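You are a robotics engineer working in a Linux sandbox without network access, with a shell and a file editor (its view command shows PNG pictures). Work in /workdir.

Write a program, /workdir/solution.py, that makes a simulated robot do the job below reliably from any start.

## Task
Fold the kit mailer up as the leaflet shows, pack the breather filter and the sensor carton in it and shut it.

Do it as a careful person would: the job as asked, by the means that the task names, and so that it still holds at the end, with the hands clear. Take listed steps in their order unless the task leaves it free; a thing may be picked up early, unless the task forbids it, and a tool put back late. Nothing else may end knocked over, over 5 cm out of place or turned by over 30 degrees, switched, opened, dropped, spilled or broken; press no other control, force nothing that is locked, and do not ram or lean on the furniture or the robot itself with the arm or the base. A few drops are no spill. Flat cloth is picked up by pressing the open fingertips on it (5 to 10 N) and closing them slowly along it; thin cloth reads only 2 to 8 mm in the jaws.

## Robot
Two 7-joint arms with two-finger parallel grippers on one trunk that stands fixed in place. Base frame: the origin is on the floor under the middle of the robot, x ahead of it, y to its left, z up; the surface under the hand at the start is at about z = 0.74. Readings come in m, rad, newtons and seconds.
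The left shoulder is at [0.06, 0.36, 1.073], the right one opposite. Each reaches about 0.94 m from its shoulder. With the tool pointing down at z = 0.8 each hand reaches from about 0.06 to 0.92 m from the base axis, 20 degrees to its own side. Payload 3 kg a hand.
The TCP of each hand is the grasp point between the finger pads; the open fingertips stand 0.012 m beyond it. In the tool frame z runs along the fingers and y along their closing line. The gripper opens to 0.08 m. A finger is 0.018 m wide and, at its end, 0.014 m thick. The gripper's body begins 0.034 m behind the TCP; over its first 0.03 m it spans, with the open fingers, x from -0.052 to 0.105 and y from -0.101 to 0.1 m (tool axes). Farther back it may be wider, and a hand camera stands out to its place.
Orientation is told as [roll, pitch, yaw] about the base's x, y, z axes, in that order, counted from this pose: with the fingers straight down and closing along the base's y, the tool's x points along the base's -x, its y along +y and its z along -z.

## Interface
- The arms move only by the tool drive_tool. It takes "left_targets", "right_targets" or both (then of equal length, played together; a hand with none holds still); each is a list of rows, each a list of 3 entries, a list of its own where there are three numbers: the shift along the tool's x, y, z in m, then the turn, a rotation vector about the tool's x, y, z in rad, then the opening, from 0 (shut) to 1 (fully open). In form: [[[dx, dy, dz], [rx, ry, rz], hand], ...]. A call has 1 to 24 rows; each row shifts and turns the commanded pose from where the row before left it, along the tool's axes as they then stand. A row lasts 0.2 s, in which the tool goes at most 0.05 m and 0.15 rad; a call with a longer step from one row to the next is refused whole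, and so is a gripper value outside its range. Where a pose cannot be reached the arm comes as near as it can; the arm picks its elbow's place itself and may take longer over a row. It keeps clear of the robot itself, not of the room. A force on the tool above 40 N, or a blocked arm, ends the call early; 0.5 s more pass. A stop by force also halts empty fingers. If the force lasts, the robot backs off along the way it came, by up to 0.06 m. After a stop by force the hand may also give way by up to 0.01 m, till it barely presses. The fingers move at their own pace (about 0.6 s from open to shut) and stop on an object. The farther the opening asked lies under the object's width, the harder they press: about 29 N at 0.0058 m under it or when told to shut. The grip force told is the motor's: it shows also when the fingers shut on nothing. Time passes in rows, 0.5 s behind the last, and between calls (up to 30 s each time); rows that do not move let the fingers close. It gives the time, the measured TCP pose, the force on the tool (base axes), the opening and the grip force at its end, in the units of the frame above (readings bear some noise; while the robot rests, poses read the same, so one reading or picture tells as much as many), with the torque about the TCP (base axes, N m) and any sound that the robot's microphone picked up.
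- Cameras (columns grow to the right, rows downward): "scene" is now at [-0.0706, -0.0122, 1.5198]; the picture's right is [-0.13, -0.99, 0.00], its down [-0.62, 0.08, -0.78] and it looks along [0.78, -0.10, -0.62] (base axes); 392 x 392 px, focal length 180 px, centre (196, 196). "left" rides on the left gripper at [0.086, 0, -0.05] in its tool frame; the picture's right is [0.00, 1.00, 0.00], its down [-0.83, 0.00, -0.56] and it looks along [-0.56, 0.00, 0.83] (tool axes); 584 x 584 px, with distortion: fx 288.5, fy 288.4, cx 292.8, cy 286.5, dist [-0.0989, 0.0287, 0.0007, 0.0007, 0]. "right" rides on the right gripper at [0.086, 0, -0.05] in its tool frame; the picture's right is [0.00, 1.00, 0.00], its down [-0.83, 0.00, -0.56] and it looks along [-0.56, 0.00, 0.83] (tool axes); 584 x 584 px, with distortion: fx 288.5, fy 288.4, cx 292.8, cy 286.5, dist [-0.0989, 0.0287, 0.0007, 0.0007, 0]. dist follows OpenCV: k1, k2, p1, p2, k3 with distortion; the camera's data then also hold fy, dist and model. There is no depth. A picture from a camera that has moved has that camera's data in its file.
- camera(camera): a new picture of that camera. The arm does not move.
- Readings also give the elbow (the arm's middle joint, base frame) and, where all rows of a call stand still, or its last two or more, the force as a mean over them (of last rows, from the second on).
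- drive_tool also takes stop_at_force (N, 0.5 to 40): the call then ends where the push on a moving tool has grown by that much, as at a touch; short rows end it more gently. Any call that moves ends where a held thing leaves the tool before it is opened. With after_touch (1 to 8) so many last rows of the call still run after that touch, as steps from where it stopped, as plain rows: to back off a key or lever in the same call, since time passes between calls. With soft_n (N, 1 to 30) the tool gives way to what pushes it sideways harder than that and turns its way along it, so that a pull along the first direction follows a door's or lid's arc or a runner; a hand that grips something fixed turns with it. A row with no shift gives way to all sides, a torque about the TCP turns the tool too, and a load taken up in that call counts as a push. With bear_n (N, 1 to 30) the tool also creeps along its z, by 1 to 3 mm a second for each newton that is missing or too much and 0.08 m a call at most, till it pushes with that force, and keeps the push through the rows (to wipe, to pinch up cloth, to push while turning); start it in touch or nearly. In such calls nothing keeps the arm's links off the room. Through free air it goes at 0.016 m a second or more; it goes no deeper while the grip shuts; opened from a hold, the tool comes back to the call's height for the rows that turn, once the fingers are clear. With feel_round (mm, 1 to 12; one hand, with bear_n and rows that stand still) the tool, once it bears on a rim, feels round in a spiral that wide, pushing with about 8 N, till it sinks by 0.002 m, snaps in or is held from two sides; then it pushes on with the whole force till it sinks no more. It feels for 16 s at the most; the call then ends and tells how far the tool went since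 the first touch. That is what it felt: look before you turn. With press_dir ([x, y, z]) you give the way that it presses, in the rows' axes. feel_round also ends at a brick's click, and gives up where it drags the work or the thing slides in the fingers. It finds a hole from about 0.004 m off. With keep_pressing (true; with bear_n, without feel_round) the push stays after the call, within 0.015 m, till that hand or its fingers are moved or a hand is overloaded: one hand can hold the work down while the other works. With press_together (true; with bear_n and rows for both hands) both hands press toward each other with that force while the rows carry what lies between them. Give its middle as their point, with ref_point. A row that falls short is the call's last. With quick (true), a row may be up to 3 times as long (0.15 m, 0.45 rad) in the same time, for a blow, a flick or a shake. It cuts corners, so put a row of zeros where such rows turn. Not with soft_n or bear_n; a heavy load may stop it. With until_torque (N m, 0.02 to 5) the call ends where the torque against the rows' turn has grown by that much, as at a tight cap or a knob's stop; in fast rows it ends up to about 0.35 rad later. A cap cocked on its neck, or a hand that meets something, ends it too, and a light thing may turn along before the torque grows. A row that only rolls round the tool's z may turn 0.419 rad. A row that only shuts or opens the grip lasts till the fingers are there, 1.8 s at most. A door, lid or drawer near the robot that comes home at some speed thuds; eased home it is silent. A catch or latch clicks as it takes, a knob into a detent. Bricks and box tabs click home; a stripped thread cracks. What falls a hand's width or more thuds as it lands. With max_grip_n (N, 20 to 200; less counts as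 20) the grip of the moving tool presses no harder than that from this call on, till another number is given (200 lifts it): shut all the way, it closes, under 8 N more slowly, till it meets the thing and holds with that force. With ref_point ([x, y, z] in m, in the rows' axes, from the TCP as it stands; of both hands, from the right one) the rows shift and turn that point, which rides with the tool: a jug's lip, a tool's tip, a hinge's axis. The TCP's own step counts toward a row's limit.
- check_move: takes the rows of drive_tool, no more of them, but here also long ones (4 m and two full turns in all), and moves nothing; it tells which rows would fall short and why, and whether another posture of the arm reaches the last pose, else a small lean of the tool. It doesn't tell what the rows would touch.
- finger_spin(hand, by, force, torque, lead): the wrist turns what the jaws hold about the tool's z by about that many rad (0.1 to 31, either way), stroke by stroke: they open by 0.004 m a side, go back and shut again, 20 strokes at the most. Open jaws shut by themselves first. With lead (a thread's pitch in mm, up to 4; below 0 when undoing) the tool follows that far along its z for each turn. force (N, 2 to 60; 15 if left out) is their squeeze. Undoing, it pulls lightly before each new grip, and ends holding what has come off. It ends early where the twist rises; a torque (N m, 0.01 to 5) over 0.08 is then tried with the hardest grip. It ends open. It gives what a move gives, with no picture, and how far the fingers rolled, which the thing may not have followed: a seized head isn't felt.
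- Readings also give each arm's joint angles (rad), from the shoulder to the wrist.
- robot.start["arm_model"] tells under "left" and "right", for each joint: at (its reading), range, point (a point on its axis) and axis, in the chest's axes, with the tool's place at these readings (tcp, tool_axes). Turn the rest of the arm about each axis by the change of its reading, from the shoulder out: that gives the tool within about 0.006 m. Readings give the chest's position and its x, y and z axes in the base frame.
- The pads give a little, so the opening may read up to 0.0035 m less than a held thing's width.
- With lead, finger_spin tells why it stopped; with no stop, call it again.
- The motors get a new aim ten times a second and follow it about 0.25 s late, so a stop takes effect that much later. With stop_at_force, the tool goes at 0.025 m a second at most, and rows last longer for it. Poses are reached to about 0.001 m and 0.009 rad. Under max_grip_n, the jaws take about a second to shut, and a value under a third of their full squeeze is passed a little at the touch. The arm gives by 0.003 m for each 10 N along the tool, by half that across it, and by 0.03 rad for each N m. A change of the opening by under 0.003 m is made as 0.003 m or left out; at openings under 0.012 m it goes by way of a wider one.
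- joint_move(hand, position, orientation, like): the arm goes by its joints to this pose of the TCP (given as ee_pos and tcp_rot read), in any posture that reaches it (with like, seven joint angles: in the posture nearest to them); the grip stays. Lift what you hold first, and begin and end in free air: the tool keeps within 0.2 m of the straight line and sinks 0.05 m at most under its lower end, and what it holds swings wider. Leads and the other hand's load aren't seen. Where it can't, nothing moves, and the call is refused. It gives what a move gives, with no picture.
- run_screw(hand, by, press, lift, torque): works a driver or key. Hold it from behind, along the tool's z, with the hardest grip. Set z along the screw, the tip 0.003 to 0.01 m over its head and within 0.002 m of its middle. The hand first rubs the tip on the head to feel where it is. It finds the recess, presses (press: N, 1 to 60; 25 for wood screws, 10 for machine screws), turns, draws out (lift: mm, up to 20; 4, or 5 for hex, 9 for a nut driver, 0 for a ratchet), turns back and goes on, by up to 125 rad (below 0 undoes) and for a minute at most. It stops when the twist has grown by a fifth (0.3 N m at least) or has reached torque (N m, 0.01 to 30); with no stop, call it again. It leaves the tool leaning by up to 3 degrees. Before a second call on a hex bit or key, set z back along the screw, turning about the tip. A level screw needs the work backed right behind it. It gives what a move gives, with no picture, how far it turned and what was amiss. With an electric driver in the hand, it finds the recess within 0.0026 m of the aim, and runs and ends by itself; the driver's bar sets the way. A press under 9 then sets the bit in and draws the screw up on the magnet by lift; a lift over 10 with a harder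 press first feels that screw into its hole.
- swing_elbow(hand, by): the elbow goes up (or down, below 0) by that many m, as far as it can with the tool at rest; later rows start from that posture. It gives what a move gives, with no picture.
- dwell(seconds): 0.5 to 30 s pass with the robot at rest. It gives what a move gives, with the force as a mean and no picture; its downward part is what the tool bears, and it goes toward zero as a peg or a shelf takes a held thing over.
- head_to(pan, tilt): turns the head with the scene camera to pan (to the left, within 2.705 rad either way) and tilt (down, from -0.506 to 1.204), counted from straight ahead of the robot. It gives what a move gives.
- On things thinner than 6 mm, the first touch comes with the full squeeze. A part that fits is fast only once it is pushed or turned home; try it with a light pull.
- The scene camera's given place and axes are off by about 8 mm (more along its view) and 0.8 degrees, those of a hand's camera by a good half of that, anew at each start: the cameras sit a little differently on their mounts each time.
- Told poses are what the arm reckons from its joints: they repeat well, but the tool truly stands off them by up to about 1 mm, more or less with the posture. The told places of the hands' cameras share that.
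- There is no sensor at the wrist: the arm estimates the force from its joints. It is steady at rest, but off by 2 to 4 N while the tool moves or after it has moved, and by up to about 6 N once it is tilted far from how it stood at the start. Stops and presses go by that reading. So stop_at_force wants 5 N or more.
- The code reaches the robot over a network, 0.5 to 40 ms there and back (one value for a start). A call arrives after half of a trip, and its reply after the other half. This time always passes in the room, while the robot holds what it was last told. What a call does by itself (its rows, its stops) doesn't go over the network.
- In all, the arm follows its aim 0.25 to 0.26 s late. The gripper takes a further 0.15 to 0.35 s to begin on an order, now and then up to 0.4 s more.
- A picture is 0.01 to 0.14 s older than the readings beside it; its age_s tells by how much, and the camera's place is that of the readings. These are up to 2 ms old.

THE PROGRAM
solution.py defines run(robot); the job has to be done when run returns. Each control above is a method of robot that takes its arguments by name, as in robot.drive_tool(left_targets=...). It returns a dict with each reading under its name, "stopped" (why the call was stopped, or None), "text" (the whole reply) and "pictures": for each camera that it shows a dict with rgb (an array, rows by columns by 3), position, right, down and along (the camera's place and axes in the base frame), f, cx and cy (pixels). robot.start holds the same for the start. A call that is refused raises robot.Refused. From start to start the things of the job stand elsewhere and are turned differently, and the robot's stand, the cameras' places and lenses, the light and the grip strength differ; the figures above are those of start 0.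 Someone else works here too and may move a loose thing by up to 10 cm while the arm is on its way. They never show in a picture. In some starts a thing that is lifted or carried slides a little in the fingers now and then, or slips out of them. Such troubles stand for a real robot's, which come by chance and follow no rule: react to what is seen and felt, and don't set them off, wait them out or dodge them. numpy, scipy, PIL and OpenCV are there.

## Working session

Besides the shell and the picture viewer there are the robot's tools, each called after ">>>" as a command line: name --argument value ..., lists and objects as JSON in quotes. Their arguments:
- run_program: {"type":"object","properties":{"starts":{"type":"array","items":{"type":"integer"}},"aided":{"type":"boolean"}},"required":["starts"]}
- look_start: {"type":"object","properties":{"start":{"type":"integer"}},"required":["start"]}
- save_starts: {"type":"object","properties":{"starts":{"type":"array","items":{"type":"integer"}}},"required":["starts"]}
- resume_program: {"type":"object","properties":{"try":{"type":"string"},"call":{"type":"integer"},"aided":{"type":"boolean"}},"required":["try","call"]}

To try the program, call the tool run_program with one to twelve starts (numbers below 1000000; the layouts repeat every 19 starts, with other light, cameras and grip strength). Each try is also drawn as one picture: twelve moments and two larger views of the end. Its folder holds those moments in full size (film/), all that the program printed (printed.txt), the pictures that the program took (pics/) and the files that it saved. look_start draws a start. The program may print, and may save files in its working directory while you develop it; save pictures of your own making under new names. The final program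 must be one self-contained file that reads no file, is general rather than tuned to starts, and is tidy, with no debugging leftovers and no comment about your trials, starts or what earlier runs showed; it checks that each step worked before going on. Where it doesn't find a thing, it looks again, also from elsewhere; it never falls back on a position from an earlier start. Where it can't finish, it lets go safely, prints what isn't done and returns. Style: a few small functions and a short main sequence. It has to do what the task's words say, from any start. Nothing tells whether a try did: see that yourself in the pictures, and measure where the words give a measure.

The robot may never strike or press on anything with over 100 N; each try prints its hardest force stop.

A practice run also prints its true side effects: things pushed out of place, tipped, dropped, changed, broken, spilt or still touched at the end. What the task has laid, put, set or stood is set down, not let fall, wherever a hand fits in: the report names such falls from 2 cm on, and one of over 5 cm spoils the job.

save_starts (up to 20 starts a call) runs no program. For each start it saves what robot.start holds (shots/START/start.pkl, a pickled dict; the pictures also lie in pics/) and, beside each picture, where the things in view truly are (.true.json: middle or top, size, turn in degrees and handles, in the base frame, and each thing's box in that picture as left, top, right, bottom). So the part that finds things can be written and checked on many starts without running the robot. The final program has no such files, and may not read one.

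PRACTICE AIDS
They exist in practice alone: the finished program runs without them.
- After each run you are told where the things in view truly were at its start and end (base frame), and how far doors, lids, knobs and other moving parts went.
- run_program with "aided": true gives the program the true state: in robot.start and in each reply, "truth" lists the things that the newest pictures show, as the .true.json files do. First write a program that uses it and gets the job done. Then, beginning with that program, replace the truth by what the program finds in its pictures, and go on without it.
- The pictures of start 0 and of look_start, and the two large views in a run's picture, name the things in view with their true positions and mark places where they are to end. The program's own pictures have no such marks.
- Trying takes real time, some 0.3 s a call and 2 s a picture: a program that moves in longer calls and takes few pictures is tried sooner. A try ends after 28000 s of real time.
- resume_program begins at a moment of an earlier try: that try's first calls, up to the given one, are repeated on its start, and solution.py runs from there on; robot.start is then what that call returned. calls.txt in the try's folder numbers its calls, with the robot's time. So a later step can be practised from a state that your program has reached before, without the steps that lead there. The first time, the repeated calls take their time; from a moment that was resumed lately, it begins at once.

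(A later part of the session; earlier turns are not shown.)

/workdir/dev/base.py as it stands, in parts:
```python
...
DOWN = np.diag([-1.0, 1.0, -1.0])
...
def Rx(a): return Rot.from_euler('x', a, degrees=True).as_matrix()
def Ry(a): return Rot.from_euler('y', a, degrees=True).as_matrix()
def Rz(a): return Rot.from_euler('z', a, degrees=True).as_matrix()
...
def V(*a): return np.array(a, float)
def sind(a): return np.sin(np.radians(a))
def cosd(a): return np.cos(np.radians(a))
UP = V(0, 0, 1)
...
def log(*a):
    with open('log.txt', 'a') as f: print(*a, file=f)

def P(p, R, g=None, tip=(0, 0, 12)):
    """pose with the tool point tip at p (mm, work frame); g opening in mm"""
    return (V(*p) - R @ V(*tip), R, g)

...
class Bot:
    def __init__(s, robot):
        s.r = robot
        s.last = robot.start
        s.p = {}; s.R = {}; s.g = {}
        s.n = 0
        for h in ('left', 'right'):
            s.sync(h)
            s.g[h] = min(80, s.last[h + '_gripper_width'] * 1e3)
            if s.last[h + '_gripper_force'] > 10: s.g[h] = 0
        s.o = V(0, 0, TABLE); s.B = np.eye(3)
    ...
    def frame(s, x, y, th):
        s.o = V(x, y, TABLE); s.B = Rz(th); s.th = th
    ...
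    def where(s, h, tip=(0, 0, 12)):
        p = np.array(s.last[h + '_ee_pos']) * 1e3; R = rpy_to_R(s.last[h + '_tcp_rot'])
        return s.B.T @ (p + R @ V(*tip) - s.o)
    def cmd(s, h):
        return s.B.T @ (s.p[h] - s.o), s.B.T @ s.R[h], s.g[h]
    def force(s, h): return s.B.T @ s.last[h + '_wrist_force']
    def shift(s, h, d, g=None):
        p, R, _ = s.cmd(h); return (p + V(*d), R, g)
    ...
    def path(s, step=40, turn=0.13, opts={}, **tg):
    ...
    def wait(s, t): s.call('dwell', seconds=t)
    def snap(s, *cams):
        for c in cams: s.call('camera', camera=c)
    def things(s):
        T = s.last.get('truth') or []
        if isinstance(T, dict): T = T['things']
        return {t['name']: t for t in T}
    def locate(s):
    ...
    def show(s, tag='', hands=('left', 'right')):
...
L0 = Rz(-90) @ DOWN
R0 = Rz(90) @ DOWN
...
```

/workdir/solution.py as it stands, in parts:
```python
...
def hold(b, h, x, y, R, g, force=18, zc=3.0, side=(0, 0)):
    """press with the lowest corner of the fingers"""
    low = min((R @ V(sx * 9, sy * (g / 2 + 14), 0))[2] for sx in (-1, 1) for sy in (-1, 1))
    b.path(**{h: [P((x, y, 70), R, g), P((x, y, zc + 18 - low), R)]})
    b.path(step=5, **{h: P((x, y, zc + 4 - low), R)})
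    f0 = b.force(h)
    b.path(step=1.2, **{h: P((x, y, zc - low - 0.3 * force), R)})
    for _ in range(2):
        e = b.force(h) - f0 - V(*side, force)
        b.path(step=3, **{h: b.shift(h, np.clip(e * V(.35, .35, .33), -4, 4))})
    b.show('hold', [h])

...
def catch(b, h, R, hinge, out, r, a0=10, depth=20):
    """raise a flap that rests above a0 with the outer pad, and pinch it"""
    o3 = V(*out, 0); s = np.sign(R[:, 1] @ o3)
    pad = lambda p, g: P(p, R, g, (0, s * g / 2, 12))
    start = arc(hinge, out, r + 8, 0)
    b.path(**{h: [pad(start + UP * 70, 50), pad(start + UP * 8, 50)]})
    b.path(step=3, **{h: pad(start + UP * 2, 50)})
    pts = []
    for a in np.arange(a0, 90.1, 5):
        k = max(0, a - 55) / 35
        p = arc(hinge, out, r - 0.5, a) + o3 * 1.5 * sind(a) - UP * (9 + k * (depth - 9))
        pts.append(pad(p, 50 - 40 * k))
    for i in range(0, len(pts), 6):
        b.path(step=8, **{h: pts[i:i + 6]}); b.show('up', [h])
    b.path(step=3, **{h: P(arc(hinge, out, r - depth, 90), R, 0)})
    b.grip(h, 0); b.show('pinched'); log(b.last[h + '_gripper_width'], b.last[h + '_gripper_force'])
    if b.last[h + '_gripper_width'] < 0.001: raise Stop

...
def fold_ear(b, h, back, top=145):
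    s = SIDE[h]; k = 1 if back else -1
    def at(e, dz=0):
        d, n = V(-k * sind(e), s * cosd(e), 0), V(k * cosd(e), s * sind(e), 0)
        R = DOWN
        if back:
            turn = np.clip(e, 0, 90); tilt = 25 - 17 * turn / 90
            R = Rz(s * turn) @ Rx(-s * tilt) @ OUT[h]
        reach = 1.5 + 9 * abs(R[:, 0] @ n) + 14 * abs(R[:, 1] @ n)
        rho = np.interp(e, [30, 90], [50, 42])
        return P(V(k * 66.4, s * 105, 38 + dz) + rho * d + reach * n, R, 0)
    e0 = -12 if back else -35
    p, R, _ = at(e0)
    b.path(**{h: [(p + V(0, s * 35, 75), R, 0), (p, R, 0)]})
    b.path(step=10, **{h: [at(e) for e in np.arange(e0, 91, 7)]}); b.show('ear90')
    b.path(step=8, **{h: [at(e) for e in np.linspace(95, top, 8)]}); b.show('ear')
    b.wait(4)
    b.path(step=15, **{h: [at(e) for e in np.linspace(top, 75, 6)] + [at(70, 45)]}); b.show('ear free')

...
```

>>> run_program --starts '[15,16,11]' --aided true

```text
start 15: the program ran to its end; ended at 38 s after 30 calls; force stops 0; side effects: sk box is still touched; picture: runs/029_start15/film.png
truly, at the start (base frame, m): kit mailer middle [0.517, -0.018, 0.741], turned -78.0 degrees; breather filter middle [0.718, 0.256, 0.76], turned -127.0 degrees; kit mailer inside top [0.521, -0.017, 0.743], turned -78.0 degrees; sensor carton middle [0.71, -0.196, 0.754], turned 59.0 degrees; kit mailer right inner wall middle [0.562, -0.222, 0.741], turned to 0.0 degrees (shut 90.0, open 0.0); kit mailer right wall top middle [0.555, -0.189, 0.741], turned to 0.0 degrees (shut 90.0, open 0.0); kit mailer right back ear middle [0.641, -0.129, 0.741], turned to 0.0 degrees (shut 90.0, open 0.0); kit mailer right outer wall middle [0.547, -0.155, 0.741], turned to 0.0 degrees (shut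 90.0, open 0.0); kit mailer right lid wing middle [0.734, -0.094, 0.741], turned to 0.0 degrees (shut 90.0, open 0.0); kit mailer right front ear middle [0.452, -0.171, 0.741], turned to -0.0 degrees (shut 90.0, open 0.0); kit mailer left inner wall middle [0.472, 0.186, 0.741], turned to 0.0 degrees (shut 90.0, open 0.0); kit mailer left back ear middle [0.583, 0.134, 0.741], turned to 0.0 degrees (shut 90.0, open 0.0); kit mailer left lid wing middle [0.683, 0.142, 0.741], turned to 0.0 degrees (shut 90.0, open 0.0); kit mailer left wall top middle [0.48, 0.153, 0.741], turned to 0.0 degrees (shut 90.0, open 0.0); kit mailer left outer wall middle [0.487, 0.119, 0.741], turned to 0.0 degrees (shut 90.0, open 0.0); kit mailer back wall middle [0.613, 0.003, 0.741], turned to -0.0 degrees (shut 90.0, open 0.0)
truly, at the end (base frame, m): kit mailer middle [0.519, -0.018, 0.741], turned -78.0 degrees; breather filter middle [0.718, 0.256, 0.76], turned -127.0 degrees; kit mailer inside top [0.523, -0.017, 0.743], turned -78.0 degrees; sensor carton middle [0.71, -0.196, 0.754], turned 59.0 degrees; kit mailer back wall middle [0.615, 0.002, 0.742], turned to 0.0 degrees (shut 90.0, open 0.0); kit mailer front wall middle [0.423, -0.037, 0.744], turned to 3.7 degrees (shut 90.0, open 0.0); kit mailer left front ear middle [0.397, 0.095, 0.743], turned to 0.0 degrees (shut 90.0, open 0.0); kit mailer left outer wall middle [0.491, 0.119, 0.742], turned to 0.0 degrees (shut 90.0, open 0.0); kit mailer right outer wall middle [0.547, -0.155, 0.742], turned to 0.0 degrees (shut 90.0, open 0.0); kit mailer right back ear middle [0.641, -0.13, 0.742], turned to 0.0 degrees (shut 90.0, open 0.0); kit mailer left wall top middle [0.484, 0.153, 0.742], turned to 0.0 degrees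 (shut 90.0, open 0.0); kit mailer left back ear middle [0.586, 0.134, 0.742], turned to 0.0 degrees (shut 90.0, open 0.0); kit mailer lid middle [0.709, 0.021, 0.742], turned to -0.0 degrees (shut 90.0, open 0.0); kit mailer left inner wall middle [0.477, 0.187, 0.742], turned to -0.0 degrees (shut 90.0, open 0.0); kit mailer right front ear middle [0.451, -0.169, 0.743], turned to 0.0 degrees (shut 90.0, open 0.0); kit mailer right lid wing middle [0.735, -0.096, 0.742], turned to 0.0 degrees (shut 90.0, open 0.0)
truly, parts that move: kit mailer right inner wall turns from 90 (shut) to 0 (open) degrees: 0 at the start, 0 to 0 on the way, 0 at the end; kit mailer right wall top turns from 90 (shut) to 0 (open) degrees: 0 at the start, 0 to 0 on the way, -0 at the end; kit mailer right back ear turns from 90 (shut) to 0 (open) degrees: 0 at the start, 0 to 0 on the way, 0 at the end; kit mailer right outer wall turns from 90 (shut) to 0 (open) degrees: 0 at the start, 0 to 0 on the way, 0 at the end; kit mailer right lid wing turns from 90 (shut) to 0 (open) degrees: 0 at the start, 0 to 0 on the way, 0 at the end; kit mailer right front ear turns from 90 (shut) to 0 (open) degrees: -0 at the start, -0 to -0 on the way, 0 at the end; kit mailer left inner wall turns from 90 (shut) to 0 (open) degrees: 0 at the start, 0 to 0 on the way, -0 at the end; kit mailer left back ear turns from 90 (shut) to 0 (open) degrees: 0 at the start, 0 to 0 on the way, 0 at the end

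start 16: the program ran to its end; ended at 4 s after 6 calls; force stops 0; side effects: none; picture: runs/029_start16/film.png
truly, at the start (base frame, m): kit mailer middle [0.556, 0.07, 0.741], turned -81.0 degrees; breather filter middle [0.684, 0.32, 0.76], turned 79.0 degrees; kit mailer inside top [0.56, 0.071, 0.743], turned -81.0 degrees; sensor carton middle [0.723, -0.152, 0.754], turned -150.0 degrees; kit mailer left inner wall middle [0.523, 0.276, 0.741], turned to 0.0 degrees (shut 90.0, open 0.0); kit mailer left wall top middle [0.528, 0.243, 0.741], turned to 0.0 degrees (shut 90.0, open 0.0); kit mailer right inner wall middle [0.589, -0.137, 0.741], turned to 0.0 degrees (shut 90.0, open 0.0); kit mailer right wall top middle [0.583, -0.103, 0.741], turned to 0.0 degrees (shut 90.0, open 0.0); kit mailer left outer wall middle [0.533, 0.208, 0.741], turned to 0.0 degrees (shut 90.0, open 0.0); kit mailer right outer wall middle [0.578, -0.068, 0.741], turned to 0.0 degrees (shut 90.0, open 0.0); kit mailer left back ear middle [0.63, 0.218, 0.741], turned to 0.0 degrees (shut 90.0, open 0.0); kit mailer right back ear middle [0.672, -0.048, 0.741], turned to 0.0 degrees (shut 90.0, open 0.0); kit mailer left front ear middle [0.439, 0.188, 0.741], turned to -0.0 degrees (shut 90.0, open 0.0); kit mailer right front ear middle [0.481, -0.078, 0.741], turned to -0.0 degrees (shut 90.0, open 0.0); kit mailer left lid wing middle [0.73, 0.22, 0.741], turned to 0.0 degrees (shut 90.0, open 0.0); kit mailer right lid wing middle [0.768, -0.018, 0.741], turned to 0.0 degrees (shut 90.0, open 0.0)
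truly, at the end (base frame, m): kit mailer middle [0.556, 0.07, 0.741], turned -81.0 degrees; kit mailer inside top [0.56, 0.071, 0.743], turned -81.0 degrees; sensor carton middle [0.723, -0.152, 0.754], turned -150.0 degrees; kit mailer back wall middle [0.653, 0.085, 0.741], turned to -0.0 degrees (shut 90.0, open 0.0); kit mailer front wall middle [0.459, 0.054, 0.741], turned to 0.0 degrees (shut 90.0, open 0.0); kit mailer right outer wall middle [0.578, -0.068, 0.741], turned to 0.0 degrees (shut 90.0, open 0.0); kit mailer right back ear middle [0.672, -0.048, 0.741], turned to 0.0 degrees (shut 90.0, open 0.0); kit mailer left front ear middle [0.439, 0.188, 0.741], turned to -0.0 degrees (shut 90.0, open 0.0); kit mailer left outer wall middle [0.533, 0.208, 0.741], turned to 0.0 degrees (shut 90.0, open 0.0); kit mailer left back ear middle [0.63, 0.218, 0.741], turned to 0.0 degrees (shut 90.0, open 0.0); kit mailer lid middle [0.748, 0.101, 0.741], turned to 0.0 degrees (shut 90.0, open 0.0); kit mailer right wall top middle [0.583, -0.103, 0.741], turned to 0.0 degrees (shut 90.0, open 0.0); kit mailer right front ear middle [0.481, -0.078, 0.741], turned to -0.0 degrees (shut 90.0, open 0.0); kit mailer left wall top middle [0.528, 0.243, 0.741], turned to 0.0 degrees (shut 90.0, open 0.0); kit mailer right lid wing middle [0.768, -0.018, 0.741], turned to 0.0 degrees (shut 90.0, open 0.0); kit mailer right inner wall middle [0.589, -0.137, 0.741], turned to 0.0 degrees (shut 90.0, open 0.0)
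truly, parts that move: kit mailer left inner wall turns from 90 (shut) to 0 (open) degrees: 0 at the start, 0 to 0 on the way, 0 at the end; kit mailer left wall top turns from 90 (shut) to 0 (open) degrees: 0 at the start, 0 to 0 on the way, 0 at the end; kit mailer right inner wall turns from 90 (shut) to 0 (open) degrees: 0 at the start, 0 to 0 on the way, 0 at the end; kit mailer right wall top turns from 90 (shut) to 0 (open) degrees: 0 at the start, 0 to 0 on the way, 0 at the end; kit mailer left outer wall turns from 90 (shut) to 0 (open) degrees: 0 at the start, 0 to 0 on the way, 0 at the end; kit mailer right outer wall turns from 90 (shut) to 0 (open) degrees: 0 at the start, 0 to 0 on the way, 0 at the end; kit mailer left back ear turns from 90 (shut) to 0 (open) degrees: 0 at the start, 0 to 0 on the way, 0 at the end; kit mailer right back ear turns from 90 (shut) to 0 (open) degrees: 0 at the start, 0 to 0 on the way, 0 at the end

start 11: the program ran to its end; ended at 130 s after 62 calls; force stops 0; side effects: sk box back is still touched; picture: runs/029_start11/film.png
truly, at the start (base frame, m): kit mailer middle [0.53, 0.099, 0.741], turned -112.0 degrees; breather filter middle [0.633, 0.46, 0.76], turned -52.0 degrees; kit mailer inside top [0.534, 0.098, 0.743], turned -112.0 degrees; sensor carton middle [0.605, -0.182, 0.754], turned -158.0 degrees; kit mailer right back ear middle [0.569, -0.062, 0.741], turned to 0.0 degrees (shut 90.0, open 0.0); kit mailer right lid wing middle [0.667, -0.086, 0.741], turned to 0.0 degrees (shut 90.0, open 0.0); kit mailer right wall top middle [0.465, -0.063, 0.741], turned to 0.0 degrees (shut 90.0, open 0.0); kit mailer right outer wall middle [0.478, -0.031, 0.741], turned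 to 0.0 degrees (shut 90.0, open 0.0); kit mailer right inner wall middle [0.452, -0.095, 0.741], turned to 0.0 degrees (shut 90.0, open 0.0); kit mailer back wall middle [0.621, 0.062, 0.741], turned to -0.0 degrees (shut 90.0, open 0.0); kit mailer lid middle [0.711, 0.026, 0.741], turned to -0.0 degrees (shut 90.0, open 0.0); kit mailer tuck flap middle [0.797, -0.009, 0.741], turned to -0.0 degrees (shut 90.0, open 0.0); kit mailer right front ear middle [0.39, 0.011, 0.741], turned to -0.0 degrees (shut 90.0, open 0.0); kit mailer left lid wing middle [0.757, 0.137, 0.741], turned to 0.0 degrees (shut 90.0, open 0.0); kit mailer front wall middle [0.44, 0.136, 0.741], turned to 0.0 degrees (shut 90.0, open 0.0); kit mailer left back ear middle [0.671, 0.188, 0.741], turned to 0.0 degrees (shut 90.0, open 0.0)
truly, at the end (base frame, m): kit mailer middle [0.54, 0.096, 0.742], turned -113.0 degrees; breather filter middle [0.633, 0.46, 0.76], turned -52.0 degrees; kit mailer inside top [0.543, 0.095, 0.743], turned -113.0 degrees; sensor carton middle [0.605, -0.182, 0.754], turned -158.0 degrees; kit mailer back wall middle [0.63, 0.057, 0.741], turned to 0.0 degrees (shut 90.0, open 0.0); kit mailer front wall middle [0.479, 0.123, 0.773], turned to 90.9 degrees (shut 90.0, open 0.0); kit mailer lid middle [0.718, 0.019, 0.742], turned to 0.0 degrees (shut 90.0, open 0.0); kit mailer left front ear middle [0.521, 0.249, 0.772], turned to -23.1 degrees (shut 90.0, open 0.0); kit mailer right back ear middle [0.575, -0.066, 0.742], turned to 0.1 degrees (shut 90.0, open 0.0); kit mailer left outer wall middle [0.596, 0.225, 0.742], turned to 0.1 degrees (shut 90.0, open 0.0); kit mailer right lid wing middle [0.671, -0.092, 0.742], turned to 0.1 degrees (shut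 90.0, open 0.0); kit mailer left wall top middle [0.609, 0.257, 0.742], turned to 0.0 degrees (shut 90.0, open 0.0); kit mailer left back ear middle [0.682, 0.182, 0.742], turned to 0.1 degrees (shut 90.0, open 0.0); kit mailer left lid wing middle [0.768, 0.129, 0.742], turned to 0.1 degrees (shut 90.0, open 0.0); kit mailer right outer wall middle [0.484, -0.032, 0.742], turned to 0.0 degrees (shut 90.0, open 0.0); kit mailer tuck flap middle [0.803, -0.018, 0.742], turned to -0.0 degrees (shut 90.0, open 0.0)
truly, parts that move: kit mailer right back ear turns from 90 (shut) to 0 (open) degrees: 0 at the start, 0 to 0.1 on the way, 0.1 at the end; kit mailer right lid wing turns from 90 (shut) to 0 (open) degrees: 0 at the start, 0 to 0.1 on the way, 0.1 at the end; kit mailer right wall top turns from 90 (shut) to 0 (open) degrees: 0 at the start, 0 to 0 on the way, -0 at the end; kit mailer right outer wall turns from 90 (shut) to 0 (open) degrees: 0 at the start, 0 to 0.1 on the way, 0 at the end; kit mailer right inner wall turns from 90 (shut) to 0 (open) degrees: 0 at the start, 0 to 0 on the way, 0 at the end; kit mailer back wall turns from 90 (shut) to 0 (open) degrees: -0 at the start, -0 to 4.3 on the way, 0 at the end; kit mailer lid turns from 90 (shut) to 0 (open) degrees: -0 at the start, -0 to 0.1 on the way, 0 at the end; kit mailer tuck flap turns from 90 (shut) to 0 (open) degrees: -0 at the start, -0 to -0 on the way, -0 at the end
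```

```bash
cd /workdir; ./lg 3
```

```text
runs/029_start11
located [530.4  99.1] -22.0
7/11s hold  | [1. 0. 1.] 0 t0 | r [25.1 -3.8  8. ] F[ 3.  2. 25.]
19/24s   in -12  | [ 5. -0.  1.] -1 t0 | l [-136.4   45.7    0.5] F[-14.   2.   4.]
20/25s a8 rr-12.0 fr11.7 ft1.9 fw=5 | [ 5. -0.  1.] -1 t0 | l [-136.3   45.8    5.6] F[-13.   4.  -0.]
22/28s a24 rr-13.7 fr13.5 ft6.8 fw=16 | [ 6. -1.  1.] -1 t0 | l [-132.1   46.1   17.4] F[-16.   5.  -1.]
24/30s a40 rr-12.8 fr12.8 ft8.6 fw=30 | [ 6. -1.  1.] -1 t0 | l [-126.1   46.    31.6] F[-17.   2.   2.]
26/33s a56 rr-11.4 fr18.9 ft6.7 fw=46 | [ 6. -1.  1.] -1 t0 | l [-115.2   45.6   45.1] F[-17.   2.  12.]
28/37s free fw=21 | [ 6. -1.  1.] -1 t0 | l [-149.9   45.5   58.5] F[-0. -0.  1.]
31/41s up fw=31 | [ 6. -1.  1.] -1 t0 | l [-88.3  54.8  27.4] F[-5. -1. -0.]
32/43s up fw=59 | [ 6. -1.  1.] -2 t0 | l [-71.5  54.3  48.5] F[-11.   1.  10.]
33/44s up fw=88 | [ 6. -1.  1.] -2 t0 | l [-57.1  55.   43.8] F[-3. -0.  2.]
35/46s pinched fw=89 | [ 6. -1.  1.] -1 t0 | l [-59.9  54.8  43.7] F[-0.  1.  1.] | r [29.3 -5.8  8.1] F[ 7. -3. 27.]
0.003 26.0
located [536.4  96. ] -23.0
42/55s hold fw=89 | [0. 1. 2.] -0 t0 | r [110.1 -19.    8.1] F[ 2.  1. 23.]
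45/57s over bw=3 fw=86 | [0. 1. 5.] -0 t3 | l [-54.6  54.7  49.5] F[-5. -1.  1.]
46/59s   1 bw=3 fw=86 | [0. 1. 5.] -0 t3 | l [-54.6  54.7  49.5] F[-5. -1.  0.]
47/61s   rest bw=2 fw=56 | [0. 1. 3.] -0 t2
48/63s over bw=4 fw=119 | [0. 1. 7.] -0 t4 | l [-31.3  55.   42.8] F[-7. -0.  3.]
49/64s   0.5 bw=4 fw=119 | [0. 1. 7.] -0 t4 | l [-31.3  55.   42.8] F[-7. -0.  2.]
50/67s   rest fw=65 | [0. 1. 2.] -0 t0
51/69s over bw=3 fw=119 | [0. 1. 5.] -0 t3 | l [-30.2  55.1  42.7] F[-4. -1.  2.]
52/90s   20 bw=3 fw=119 | [0. 1. 5.] -0 t3 | l [-30.2  55.1  42.7] F[-4. -1.  2.]
53/92s   rest fw=66 | [0. 1. 2.] -0 t0
54/96s over fw=136 lfe=-2 | [1. 2. 1.] -0 t0 | l [-18.1  54.9  33.7] F[-8.  1.  5.]
55/101s   5 fw=137 lfe=-4 | [1. 2. 1.] -0 t0 | l [-17.8  54.9  33.3] F[-6.  1.  4.]
56/104s   rest fw=80 | [1. 2. 2.] -0 t0
57/108s over fw=141 lfe=-6 | [1. 2. 1.] -0 t0 | l [-13.4  54.9  30.8] F[-15.   1.  16.]
58/113s   5 fw=146 lfe=-21 | [1. 2. 1.] -0 t0 | l [-12.   54.9  28.3] F[-9.  0.  8.]
59/116s   rest fw=86 lfe=-7 | [2. 2. 2.] -0 t0
60/121s over fw=148 lfe=-22 | [2. 2. 1.] -0 t0 | l [-9.9 54.8 26.6] F[-16.   0.  23.]
61/126s   5 fw=154 lfe=-51 | [2. 2. 1.] -0 t0 | l [-8.  54.8 22.1] F[-7. -0. 10.]
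62/130s   rest fw=91 lfe=-23 | [3. 1. 2.] -0 t0
runs/029_start15
located [517. -18.] 12.2
7/10s hold  | [-0.  0.  1.] -0 t0 | r [25.6 -4.5  8.2] F[ 5. -0. 22.]
17/20s   in -8  | [-0.  0.  1.] -0 t0 | l [-141.3   45.5    2.2] F[-12.  -2.   1.]
18/22s a8 rr-8.0 fr10.7 ft4.9 fw=5 | [-0.  0.  1.] -0 t0 | l [-141.    45.7    7.6] F[-11.  -3.  -4.]
20/24s a24 rr-10.5 fr11.9 ft8.5 fw=17 | [ 2. -0.  1.] -0 t0 | l [-134.8   47.    20.7] F[-14.   2.  -3.]
21/26s a32 rr-11.1 fr0.4 ft0.6 fw=4 | [ 2. -0.  1.] -0 t0 | l [-125.5   45.4   29.7] F[-0. -1. -0.]
23/29s free fw=4 | [ 2. -0.  1.] -0 t0 | l [-165.    45.9   44.7] F[ 2. -1. -0.]
26/33s up fw=4 | [ 2. -0.  1.] -0 t0 | l [-92.1  55.9  28.6] F[-0. -1.  1.]
27/35s up fw=4 | [ 2. -0.  1.] -0 t0 | l [-73.6  55.6  46. ] F[ 1. -1. -0.]
28/37s up fw=4 | [ 2. -0.  1.] -0 t0 | l [-62.   55.4  43.8] F[-1. -2.  1.]
30/38s pinched fw=4 | [ 2. -0.  1.] -0 t0 | l [-65.   55.2  44.2] F[ 1. -1.  1.] | r [25.8 -4.7  8.4] F[ 4. -2. 22.]
0.0 17.0
runs/029_start16
located [555.7  70. ] 9.3
   ! right hand out of reach, approached as far as the arm can: row 3 (row 3: the arm is stretched; short by 0.007 m and 0.0 rad)
3/4s OFF right 49  | [ 0. -0.  1.] -0 t0 | l [-150.2  120.4  149.9] F[1. 1. 0.] | r [23.1 -8.5 75.6] F[-1. -1. -0.]
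```

```bash
cd /workdir; sed -n 1,12p runs/029_start15/calls.txt | cut -c1-150; cat > dev/e9.py <<'E'
def main(b):
    b.frame(517, -18, 12.2); b.snap('scene')
    h = 'left'
    for tag, R, g, tip in (('outer', L0, 0, None), ('pad', Ry(-4) @ L0, 50, None), ('side', Rz(-180) @ DOWN, 0, (-9, 0, 12))):
        s = np.sign(R[:, 1] @ V(-1, 0, 0))
        if tag == 'outer': tip = (0, -14 * s, 12)
        if tag == 'pad': tip = (0, 25 * s, 12)
        if tag == 'side': tip = (9 * np.sign(R[0, 0]), 0, 12)
        at = lambda x, z: P((x, 60, z), R, g, tip)
        b.path(left=[at(-140, 60), at(-140, 15), at(-140, 5)])
        b.path(step=0.7, left=at(-140, -2))
        z = b.where(h, tip)[2] + 0.5
        b.path(step=3, left=at(-140, z)); b.path(step=3, left=at(-134, z))
        f0 = b.force(h); x = -132
        while x < -115:
            x += 1; b.path(left=at(x, z))
            if (f0 - b.force(h))[0] > 5.5: break
        log(tag, x, z, (b.force(h) - f0).round(1))
        for k in range(1, 9):
            dz = 2 * k
            b.path(step=1, left=at(x + 63 - np.sqrt(63 ** 2 - (dz * .8) ** 2), z + dz))
            log('   ', dz, b.where(h, tip).round(1), (b.force(h) - f0).round(1), b.things()['kit mailer front wall']['now'] if 'kit mailer front wall' in b.things() else None)
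        b.path(left=at(-150, 50))
E
./mk e9
```

```text
1 0.1 s camera
2 2.8 s drive_tool
3 4.3 s drive_tool
4 5.4 s drive_tool
5 8.2 s drive_tool
6 9.1 s drive_tool
7 9.8 s drive_tool
8 9.8 s camera
9 11.6 s drive_tool
10 13.9 s drive_tool
11 14.8 s drive_tool
12 15.7 s drive_tool
```

>>> resume_program --try "029_start15" --call 8 --aided true

```text
start 15: the program ran to its end; ended at 73 s after 58 calls; force stops 0; side effects: sk box is still touched; picture: runs/030_start15/film.png
truly, at the start (base frame, m): kit mailer middle [0.517, -0.018, 0.741], turned -78.0 degrees; breather filter middle [0.718, 0.256, 0.76], turned -127.0 degrees; kit mailer inside top [0.521, -0.017, 0.743], turned -78.0 degrees; sensor carton middle [0.71, -0.196, 0.754], turned 59.0 degrees; kit mailer right inner wall middle [0.562, -0.222, 0.741], turned to 0.0 degrees (shut 90.0, open 0.0); kit mailer right wall top middle [0.555, -0.189, 0.741], turned to 0.0 degrees (shut 90.0, open 0.0); kit mailer right back ear middle [0.641, -0.129, 0.741], turned to 0.0 degrees (shut 90.0, open 0.0); kit mailer right outer wall middle [0.547, -0.155, 0.741], turned to 0.0 degrees (shut 90.0, open 0.0); kit mailer right lid wing middle [0.734, -0.094, 0.741], turned to 0.0 degrees (shut 90.0, open 0.0); kit mailer right front ear middle [0.452, -0.171, 0.741], turned to -0.0 degrees (shut 90.0, open 0.0); kit mailer left inner wall middle [0.472, 0.186, 0.741], turned to 0.0 degrees (shut 90.0, open 0.0); kit mailer left back ear middle [0.583, 0.134, 0.741], turned to 0.0 degrees (shut 90.0, open 0.0); kit mailer left lid wing middle [0.683, 0.142, 0.741], turned to 0.0 degrees (shut 90.0, open 0.0); kit mailer left wall top middle [0.48, 0.153, 0.741], turned to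 0.0 degrees (shut 90.0, open 0.0); kit mailer left outer wall middle [0.487, 0.119, 0.741], turned to 0.0 degrees (shut 90.0, open 0.0); kit mailer back wall middle [0.613, 0.003, 0.741], turned to -0.0 degrees (shut 90.0, open 0.0)
truly, at the end (base frame, m): kit mailer middle [0.517, -0.018, 0.741], turned -78.0 degrees; breather filter middle [0.718, 0.256, 0.76], turned -127.0 degrees; kit mailer inside top [0.521, -0.017, 0.743], turned -78.0 degrees; sensor carton middle [0.71, -0.196, 0.754], turned 59.0 degrees; kit mailer back wall middle [0.613, 0.003, 0.741], turned to 0.0 degrees (shut 90.0, open 0.0); kit mailer front wall middle [0.421, -0.039, 0.742], turned to 0.7 degrees (shut 90.0, open 0.0); kit mailer left front ear middle [0.394, 0.093, 0.742], turned to 0.0 degrees (shut 90.0, open 0.0); kit mailer right outer wall middle [0.547, -0.155, 0.742], turned to 0.0 degrees (shut 90.0, open 0.0); kit mailer right back ear middle [0.64, -0.129, 0.742], turned to 0.0 degrees (shut 90.0, open 0.0); kit mailer left outer wall middle [0.487, 0.119, 0.742], turned to 0.0 degrees (shut 90.0, open 0.0); kit mailer left back ear middle [0.583, 0.134, 0.742], turned to 0.0 degrees (shut 90.0, open 0.0); kit mailer lid middle [0.707, 0.023, 0.741], turned to -0.0 degrees (shut 90.0, open 0.0); kit mailer left wall top middle [0.48, 0.153, 0.742], turned to -0.0 degrees (shut 90.0, open 0.0); kit mailer right front ear middle [0.451, -0.17, 0.742], turned to 0.0 degrees (shut 90.0, open 0.0); kit mailer right lid wing middle [0.734, -0.094, 0.742], turned to 0.0 degrees (shut 90.0, open 0.0); kit mailer left lid wing middle [0.683, 0.141, 0.741], turned to 0.0 degrees (shut 90.0, open 0.0)
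truly, parts that move: kit mailer right inner wall turns from 90 (shut) to 0 (open) degrees: 0 at the start, 0 to 0 on the way, 0 at the end; kit mailer right wall top turns from 90 (shut) to 0 (open) degrees: 0 at the start, 0 to 0 on the way, -0 at the end; kit mailer right back ear turns from 90 (shut) to 0 (open) degrees: 0 at the start, 0 to 0 on the way, 0 at the end; kit mailer right outer wall turns from 90 (shut) to 0 (open) degrees: 0 at the start, 0 to 0 on the way, 0 at the end; kit mailer right lid wing turns from 90 (shut) to 0 (open) degrees: 0 at the start, 0 to 0 on the way, 0 at the end; kit mailer right front ear turns from 90 (shut) to 0 (open) degrees: -0 at the start, -0 to -0 on the way, 0 at the end; kit mailer left inner wall turns from 90 (shut) to 0 (open) degrees: 0 at the start, 0 to 0 on the way, -0 at the end; kit mailer left back ear turns from 90 (shut) to 0 (open) degrees: 0 at the start, 0 to 0 on the way, 0 at the end
```

```bash
cd /workdir; ./lg
```

```text
runs/030_start15
outer -126 1.0 [-6.9  2.7  0.2]
    2 [-128.    60.9    1.4] [-6.5  1.8 -2. ] 0.7
    4 [-127.8   60.7    3. ] [-5.6  2.  -2.1] 2.2
    6 [-128.    60.7    5.9] [-3.6  1.4 -3.1] 4.9
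    8 [-127.5   60.7    7.5] [-3.6  1.6 -3.9] 6.2
    10 [-127.4   60.7    9.8] [-3.1  2.  -4.1] 8.2
    12 [-127.2   60.8   11.8] [-3.7  0.9 -4.2] 10.0
    14 [-127.    60.7   13. ] [-4.5  0.1 -4.7] 11.1
    16 [-126.3   60.8   15.3] [-5.6  1.7 -4.3] 12.7
pad -126 1.949874880618836 [-7.1  0.8  0.1]
    2 [-127.4   60.7    3.7] [-6.8  0.7 -0.9] 1.4
    4 [-125.3   60.4    6.9] [2.7 1.2 1.6] 1.1
    6 [-125.6   60.3    8.3] [3.1 0.6 0.8] 1.1
    8 [-124.7   60.2   10.9] [2.7 1.1 0.1] 1.1
    10 [-125.3   60.2   13.3] [1.4 1.2 0.5] 1.1
    12 [-124.7   60.2   14.9] [0.8 0.9 0.3] 1.1
    14 [-124.3   60.4   17.3] [ 0.7 -0.9 -0.5] 1.1
    16 [-124.7   60.4   19.8] [ 1.8 -0.6 -1. ] 1.1
side -126 1.145173811879772 [-7.3 -1.7 -0.7]
    2 [-128.2   60.4    3.8] [-6.8 -1.9 -2.3] 2.0
    4 [-128.3   60.5    5.6] [-6.3 -1.8 -3.8] 3.7
    6 [-124.8   60.9    9.1] [ 0.3 -1.2 -2.2] 0.7
    8 [-125.5   60.6   10.7] [ 1.  -0.8 -2.8] 0.7
    10 [-124.6   60.6   13.1] [ 0.   0.2 -3.2] 0.7
    12 [-125.3   60.8   14.9] [-0.1  0.3 -2.7] 0.7
    14 [-124.6   60.4   17.2] [-0.3  0.6 -2.7] 0.7
    16 [-124.2   60.4   19.6] [-0.2  1.  -2.9] 0.7
```

```bash
cd /workdir; cp dev/steps.py dev/steps_old.py; cat > dev/steps.py <<'E'
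SIDE = {'left': 1, 'right': -1}
OUT = {'left': L0, 'right': R0}
OTHER = {'left': 'right', 'right': 'left'}

def hold(b, h, x, y, R, g, force=18, zc=3.0, side=(0, 0)):
    """press with the lowest corner of the fingers"""
    low = min((R @ V(sx * 9, sy * (g / 2 + 14), 0))[2] for sx in (-1, 1) for sy in (-1, 1))
    b.path(**{h: [P((x, y, 70), R, g), P((x, y, zc + 18 - low), R)]})
    b.path(step=5, **{h: P((x, y, zc + 4 - low), R)})
    f0 = b.force(h)
    b.path(step=1.2, **{h: P((x, y, zc - low - 0.3 * force), R)})
    for _ in range(2):
        e = b.force(h) - f0 - V(*side, force)
        b.path(step=3, **{h: b.shift(h, np.clip(e * V(.35, .35, .33), -4, 4))})
    b.show('hold', [h])

def lift_off(b, h, dz=60):
    b.path(step=15, **{h: b.shift(h, (0, 0, dz))})

def arc(hinge, out, r, a):
    return V(*hinge, 1.5) + V(*out, 0) * r * cosd(a) + UP * r * sind(a)

def face(R, way, g=0):
    """the fingertips' edge that leads when the hand moves that way"""
    w = R.T @ way
    return V(9 * np.sign(w[0]), 0, 12) if abs(w[0]) > abs(w[1]) else V(0, (14 + g / 2) * np.sign(w[1]), 12)

def edge_lift(b, h, R, hinge, out, r, top, push):
    o3 = V(*out, 0); tip = face(R, -o3)
    at = lambda a, d, z: P(arc(hinge, out, r, a) + o3 * d + UP * (z - 1.5), R, 0, tip)
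    b.path(**{h: [at(0, 7, 60), at(0, 7, 15), at(0, 7, 4)]})
    f0 = b.force(h)
    b.path(step=0.7, **{h: at(0, 7, -2)})
    z = b.where(h, tip)[2] - 0.3
    d = -0.85 * push - 1
    b.path(step=2, **{h: [at(0, 7, z), at(0, d, z)]}); b.show('in', [h])
    b.path(step=1, **{h: at(0, d, z + 4)})
    f = (b.force(h) - f0) @ o3
    d -= np.clip(0.7 * (push - f), -3, 3)
    b.show(f'z{z:.1f} f{f:.1f} d{d:.1f}', [h])
    a0 = np.degrees(4 / r)
    A = np.linspace(a0, top, 16)
    b.path(step=r / 15, **{h: [at(a, d, z) for a in A[:6]]}); b.show('up', [h])
    b.path(step=r / 15, **{h: [at(a, d, z) for a in A[6:]]}); b.show('up', [h])
    b.path(**{h: b.shift(h, o3 * (0.3 * r + 25) + UP * 10)}); b.show('free', [h])

def catch(b, h, R, hinge, out, r, a0=10, depth=20):
    """raise a flap that rests above a0 with the outer pad, and pinch it"""
    o3 = V(*out, 0); s = np.sign(R[:, 1] @ o3)
    pad = lambda p, g: P(p, R, g, (0, s * g / 2, 12))
    start = arc(hinge, out, r + 8, 0)
    b.path(**{h: [pad(start + UP * 70, 50), pad(start + UP * 8, 50)]})
    b.path(step=3, **{h: pad(start + UP * 2, 50)})
    pts = []
    for a in np.arange(a0, 90.1, 5):
        k = max(0, a - 55) / 35
        p = arc(hinge, out, r - 0.5, a) + o3 * 1.5 * sind(a) - UP * (9 + k * (depth - 9))
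        pts.append(pad(p, 50 - 40 * k))
    for i in range(0, len(pts), 6):
        b.path(step=8, **{h: pts[i:i + 6]}); b.show('up', [h])
    b.path(step=3, **{h: P(arc(hinge, out, r - depth, 90), R, 0)})
    b.grip(h, 0); b.show('pinched'); log(b.last[h + '_gripper_width'], b.last[h + '_gripper_force'])
    if b.last[h + '_gripper_width'] < 0.001: raise Stop

def overfold_front(b, h, y):
    R = OUT[h]; s = np.sign(R[0, 1])
    b.grip(h, 30)
    pad = lambda a, g=30: P(arc((-66.4, y), (-1, 0), 48, a) + 1.5 * V(-sind(a), 0, -cosd(a)), R, g, (0, -s * g / 2, 12))
    b.path(step=6, **{h: [pad(a) for a in range(90, 151, 5)]}); b.show('over')
    b.wait(1)
    b.path(step=6, **{h: [pad(a) for a in (153, 156)]}); b.show('over')
    b.wait(4); b.show('over')
    b.path(step=10, **{h: [pad(a) for a in range(150, 70, -10)]}); lift_off(b, h, 80); b.show('free')

def raise_back(b, h, y):
    R = Rz(-180 * SIDE[h]) @ DOWN; tip = face(R, V(-1, 0, 0)); hinge = (66.4, y)
    edge = lambda a: P(arc(hinge, (1, 0), 248, a) - UP * np.interp(a, [15, 60, 90], [30, 16, 25]), R, 0, tip)
    on = lambda a, r: P(arc(hinge, (1, 0), r, a) + 1.5 * V(sind(a), 0, -cosd(a)), R, 0, tip)
    p = edge(15)
    b.path(**{h: [(p[0] + V(15, 0, 80), R, 0), (p[0] + V(15, 0, 0), R, 0), p]})
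    for a0 in (15, 40, 65):
        b.path(step=25, **{h: [edge(a) for a in range(a0 + 5, a0 + 26, 5)]}); b.show('up')
    b.path(step=25, **{h: [on(a, 223) for a in range(95, 121, 5)]}); b.show('120')
    b.path(step=20, **{h: [on(122, 180), on(124, 120), on(126, 70)]}); b.show('slid')
    b.path(step=6, **{h: [on(a, 60) for a in range(130, 151, 5)]}); b.show('over')
    b.wait(1)
    b.path(step=6, **{h: [on(a, 60) for a in (152, 154)]}); b.show('over')
    b.wait(4); b.show('over')
    b.path(step=10, **{h: [on(a, 60) for a in (145, 135, 125)]})
    b.path(step=30, **{h: [on(120, 120), on(115, 223)] + [on(a, 223) for a in range(105, 64, -10)] + [on(65, 300)]}); b.show('free')

def fold_ear(b, h, back, top=145):
    s = SIDE[h]; k = 1 if back else -1
    def at(e, dz=0):
        d, n = V(-k * sind(e), s * cosd(e), 0), V(k * cosd(e), s * sind(e), 0)
        R = DOWN
        if back:
            turn = np.clip(e, 0, 90); tilt = 25 - 17 * turn / 90
            R = Rz(s * turn) @ Rx(-s * tilt) @ OUT[h]
        reach = 1.5 + 9 * abs(R[:, 0] @ n) + 14 * abs(R[:, 1] @ n)
        rho = np.interp(e, [30, 90], [50, 42])
        return P(V(k * 66.4, s * 105, 33 + dz) + rho * d + reach * n, R, 0)
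    e0 = -38
    p, R, _ = at(e0)
    b.path(**{h: [(p + V(0, s * 35, 75), R, 0), (p, R, 0)]})
    b.path(step=10, **{h: [at(e) for e in np.arange(e0, 91, 8)]}); b.show('ear90')
    b.path(step=8, **{h: [at(e) for e in np.linspace(95, top, 8)]}); b.show('ear')
    b.path(step=15, **{h: [at(e) for e in np.linspace(top, 70, 6)] + [at(70, 45)]}); b.show('ear free')

def pinch_front(b, h, y):
    R = OUT[h]
    b.path(**{h: [P((-66.4, y, 110), R, 40), P((-66.4, y, 40), R, 40)]})
    b.grip(h, 20); b.grip(h, 0); b.show('pinched', [h]); log(b.last[h + '_gripper_width'])
    f0 = b.force(h)
    b.path(step=1.5, **{h: b.shift(h, (0, 0, -4))}); b.show('down', [h])

def roll_side(b, h, x=0):
    s = SIDE[h]; out = (0, s); o3 = V(0, s, 0); hinge = (x, s * 108.2)
    edge_lift(b, h, DOWN, hinge, out, 129.8, 55, 6)
    lead = lambda p, g: P(p, DOWN, g, face(DOWN, -o3, g))
    edge = lambda a: lead(arc(hinge, out, 128, a) - UP * np.interp(a, [12, 55, 90], [18, 12, 20]), 0)
    p = edge(12)
    b.path(**{h: [(p[0] + o3 * 12 + UP * 60, DOWN, 0), (p[0] + o3 * 12, DOWN, 0), p]})
    for a0 in (12, 38, 64):
        b.path(step=12, **{h: [edge(a) for a in np.linspace(a0, a0 + 26, 6)[1:]]}); b.show('up')
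    top = V(*hinge, 64.5)
    over = lambda t: lead(top + np.interp(t, [0, 90], [45, 62]) * V(0, -s * sind(t), cosd(t)) + 1.5 * V(0, s * cosd(t), sind(t)), 0)
    for t0 in (0, 45):
        b.path(step=8, **{h: [over(t) for t in np.linspace(t0, t0 + 45, 7)[1:]]}); b.show('over')
    b.snap(h, 'scene')
E
cat > dev/e10.py <<'E'
def main(b):
    b.snap('scene'); b.locate()
    RH = Ry(25) @ DOWN
    b.path(right=P((35, -50, 120), RH, 80), left=P((-150, 120, 150), L0, 0))
    hold(b, 'right', 35, -5, RH, 80, 26, side=(3, 0)); b.snap('scene')
    edge_lift(b, 'left', L0, (-66.4, 45), (-1, 0), 63, 56, 10)
    catch(b, 'left', L0, (-65.4, 55), (-1, 0), 63)
    b.path(step=15, right=[b.shift('right', (5, 0, 14)), b.shift('right', (50, -40, 50))]); b.path(right=P((100, -250, 150), RH, 80))
    b.snap('scene'); b.locate()
    grip = b.cmd('left')
    b.path(left=b.shift('left', (0, 0, 4)))
    b.frame(450, 55, 0)
    b.path(step=20, turn=0.06, left=(grip[0] + V(0, 0, 4), grip[1], 0))
    b.path(left=grip); b.snap('scene'); b.show('carried')
    hold(b, 'right', 115, -20, Ry(30) @ DOWN, 80, 25); b.snap('scene')
    overfold_front(b, 'left', 55)
    lift_off(b, 'right', 30)
    RS = Rx(15) @ R0
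    b.path(left=P((100, 200, 180), DOWN, 0), right=P((20, -190, 120), RS, 80)); b.snap('scene'); b.locate()
    hold(b, 'right', 0, -192, RS, 80, 25); b.snap('scene')
    RL = Ry(-10) @ DOWN
    b.path(left=P((300, -30, 100), RL, 0))
    edge_lift(b, 'left', RL, (66.4, -60), (1, 0), 249.1, 45, 4.5)
    b.snap('scene')
    raise_back(b, 'left', -60)
    b.snap('scene')
E
./mk e10
```

```text
(no output)
```

>>> run_program --starts '[0]' --aided true

```text
start 0: the program ran to its end; ended at 24 s after 19 calls; force stops 0; side effects: sk box is still touched; picture: runs/031_start0/film.png
truly, at the start (base frame, m): kit mailer middle [0.53, 0.05, 0.741], turned -93.0 degrees; breather filter middle [0.686, 0.25, 0.76], turned 163.0 degrees; kit mailer inside top [0.534, 0.05, 0.743], turned -93.0 degrees; sensor carton middle [0.662, -0.178, 0.754], turned 0.0 degrees; kit mailer right back ear middle [0.62, -0.089, 0.741], turned to 0.0 degrees (shut 90.0, open 0.0); kit mailer right inner wall middle [0.519, -0.159, 0.741], turned to 0.0 degrees (shut 90.0, open 0.0); kit mailer right wall top middle [0.521, -0.124, 0.741], turned to 0.0 degrees (shut 90.0, open 0.0); kit mailer right lid wing middle [0.72, -0.08, 0.741], turned to 0.0 degrees (shut 90.0, open 0.0); kit mailer right outer wall middle [0.523, -0.09, 0.741], turned to 0.0 degrees (shut 90.0, open 0.0); kit mailer left front ear middle [0.44, 0.19, 0.741], turned to -0.0 degrees (shut 90.0, open 0.0); kit mailer left outer wall middle [0.537, 0.19, 0.741], turned to 0.0 degrees (shut 90.0, open 0.0); kit mailer left wall top middle [0.538, 0.225, 0.741], turned to 0.0 degrees (shut 90.0, open 0.0); kit mailer left inner wall middle [0.54, 0.259, 0.741], turned to 0.0 degrees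 (shut 90.0, open 0.0); kit mailer back wall middle [0.628, 0.045, 0.741], turned to -0.0 degrees (shut 90.0, open 0.0); kit mailer right front ear middle [0.426, -0.08, 0.741], turned to -0.0 degrees (shut 90.0, open 0.0); kit mailer lid middle [0.724, 0.041, 0.741], turned to -0.0 degrees (shut 90.0, open 0.0)
truly, at the end (base frame, m): kit mailer middle [0.533, 0.05, 0.741], turned -93.0 degrees; kit mailer inside top [0.537, 0.05, 0.743], turned -93.0 degrees; sensor carton middle [0.662, -0.178, 0.754], turned 0.0 degrees; kit mailer back wall middle [0.631, 0.044, 0.741], turned to 0.0 degrees (shut 90.0, open 0.0); kit mailer front wall middle [0.438, 0.056, 0.755], turned to 25.1 degrees (shut 90.0, open 0.0); kit mailer left front ear middle [0.447, 0.19, 0.754], turned to 0.0 degrees (shut 90.0, open 0.0); kit mailer right outer wall middle [0.525, -0.09, 0.742], turned to 0.0 degrees (shut 90.0, open 0.0); kit mailer right back ear middle [0.621, -0.09, 0.742], turned to 0.0 degrees (shut 90.0, open 0.0); kit mailer left outer wall middle [0.541, 0.19, 0.742], turned to 0.0 degrees (shut 90.0, open 0.0); kit mailer left back ear middle [0.638, 0.179, 0.742], turned to 0.0 degrees (shut 90.0, open 0.0); kit mailer lid middle [0.727, 0.039, 0.741], turned to -0.0 degrees (shut 90.0, open 0.0); kit mailer right wall top middle [0.522, -0.124, 0.742], turned to -0.0 degrees (shut 90.0, open 0.0); kit mailer left wall top middle [0.543, 0.225, 0.742], turned to -0.0 degrees (shut 90.0, open 0.0); kit mailer right front ear middle [0.431, -0.079, 0.754], turned to 0.0 degrees (shut 90.0, open 0.0); kit mailer right lid wing middle [0.721, -0.082, 0.742], turned to 0.0 degrees (shut 90.0, open 0.0); kit mailer right inner wall middle [0.52, -0.159, 0.742], turned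 to -0.0 degrees (shut 90.0, open 0.0)
truly, parts that move: kit mailer right back ear turns from 90 (shut) to 0 (open) degrees: 0 at the start, 0 to 0 on the way, 0 at the end; kit mailer right inner wall turns from 90 (shut) to 0 (open) degrees: 0 at the start, 0 to 0 on the way, -0 at the end; kit mailer right wall top turns from 90 (shut) to 0 (open) degrees: 0 at the start, 0 to 0 on the way, -0 at the end; kit mailer right lid wing turns from 90 (shut) to 0 (open) degrees: 0 at the start, 0 to 0 on the way, 0 at the end; kit mailer right outer wall turns from 90 (shut) to 0 (open) degrees: 0 at the start, 0 to 0 on the way, 0 at the end; kit mailer left front ear turns from 90 (shut) to 0 (open) degrees: -0 at the start, -0 to -0 on the way, 0 at the end; kit mailer left outer wall turns from 90 (shut) to 0 (open) degrees: 0 at the start, 0 to 0 on the way, 0 at the end; kit mailer left wall top turns from 90 (shut) to 0 (open) degrees: 0 at the start, 0 to 0 on the way, -0 at the end
```

```bash
cd /workdir; ./lg
```

```text
runs/031_start0
located [529.7  50.1] -2.9
7/10s hold  | [0. 1. 1.] -0 t0 | r [36.5 -4.1  6.7] F[ 1.  0. 23.]
11/16s in  | [2. 0. 1.] -0 t0 | l [-140.2   45.7    0.6] F[-14.   1.   7.]
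12/18s z0.1 f10.0 d-9.5  | [3. 0. 1.] -0 t0 | l [-139.    46.2    2. ] F[-10.   1.  -0.]
13/20s up fw=18 | [3. 0. 2.] -0 t0 | l [-135.3   46.7   20.2] F[-11.   1.  -2.]
14/22s up fw=58 | [3. 0. 1.] -0 t0 | l [-109.5   46.2   54. ] F[-10.   2.   7.]
15/23s free fw=25 | [3. 0. 1.] -0 t0 | l [-149.9   45.6   61.6] F[-1.  1. -1.]
   ! left hand out of reach, approached as far as the arm can: row 2 (row 2: the arm would meet the other arm; short by 0.004 m and 0.0 rad)
16/24s OFF left 61 fw=25 | [3. 0. 1.] -0 t0 | l [-114.9   54.8   70. ] F[-0. -1. -0.] | r [38.2 -4.9  6.6] F[ 5.  1. 24.]
```

```bash
cd /workdir; sed -i "s/RH = Ry(25) @ DOWN/RH = Ry(38) @ DOWN/; s/hold(b, 'right', 35, -5/hold(b, 'right', 25, -5/; s/hold(b, 'right', 115, -20, Ry(30) @ DOWN/hold(b, 'right', 110, -20, RH/" dev/e10.py; ./mk e10
```

```text
(no output)
```

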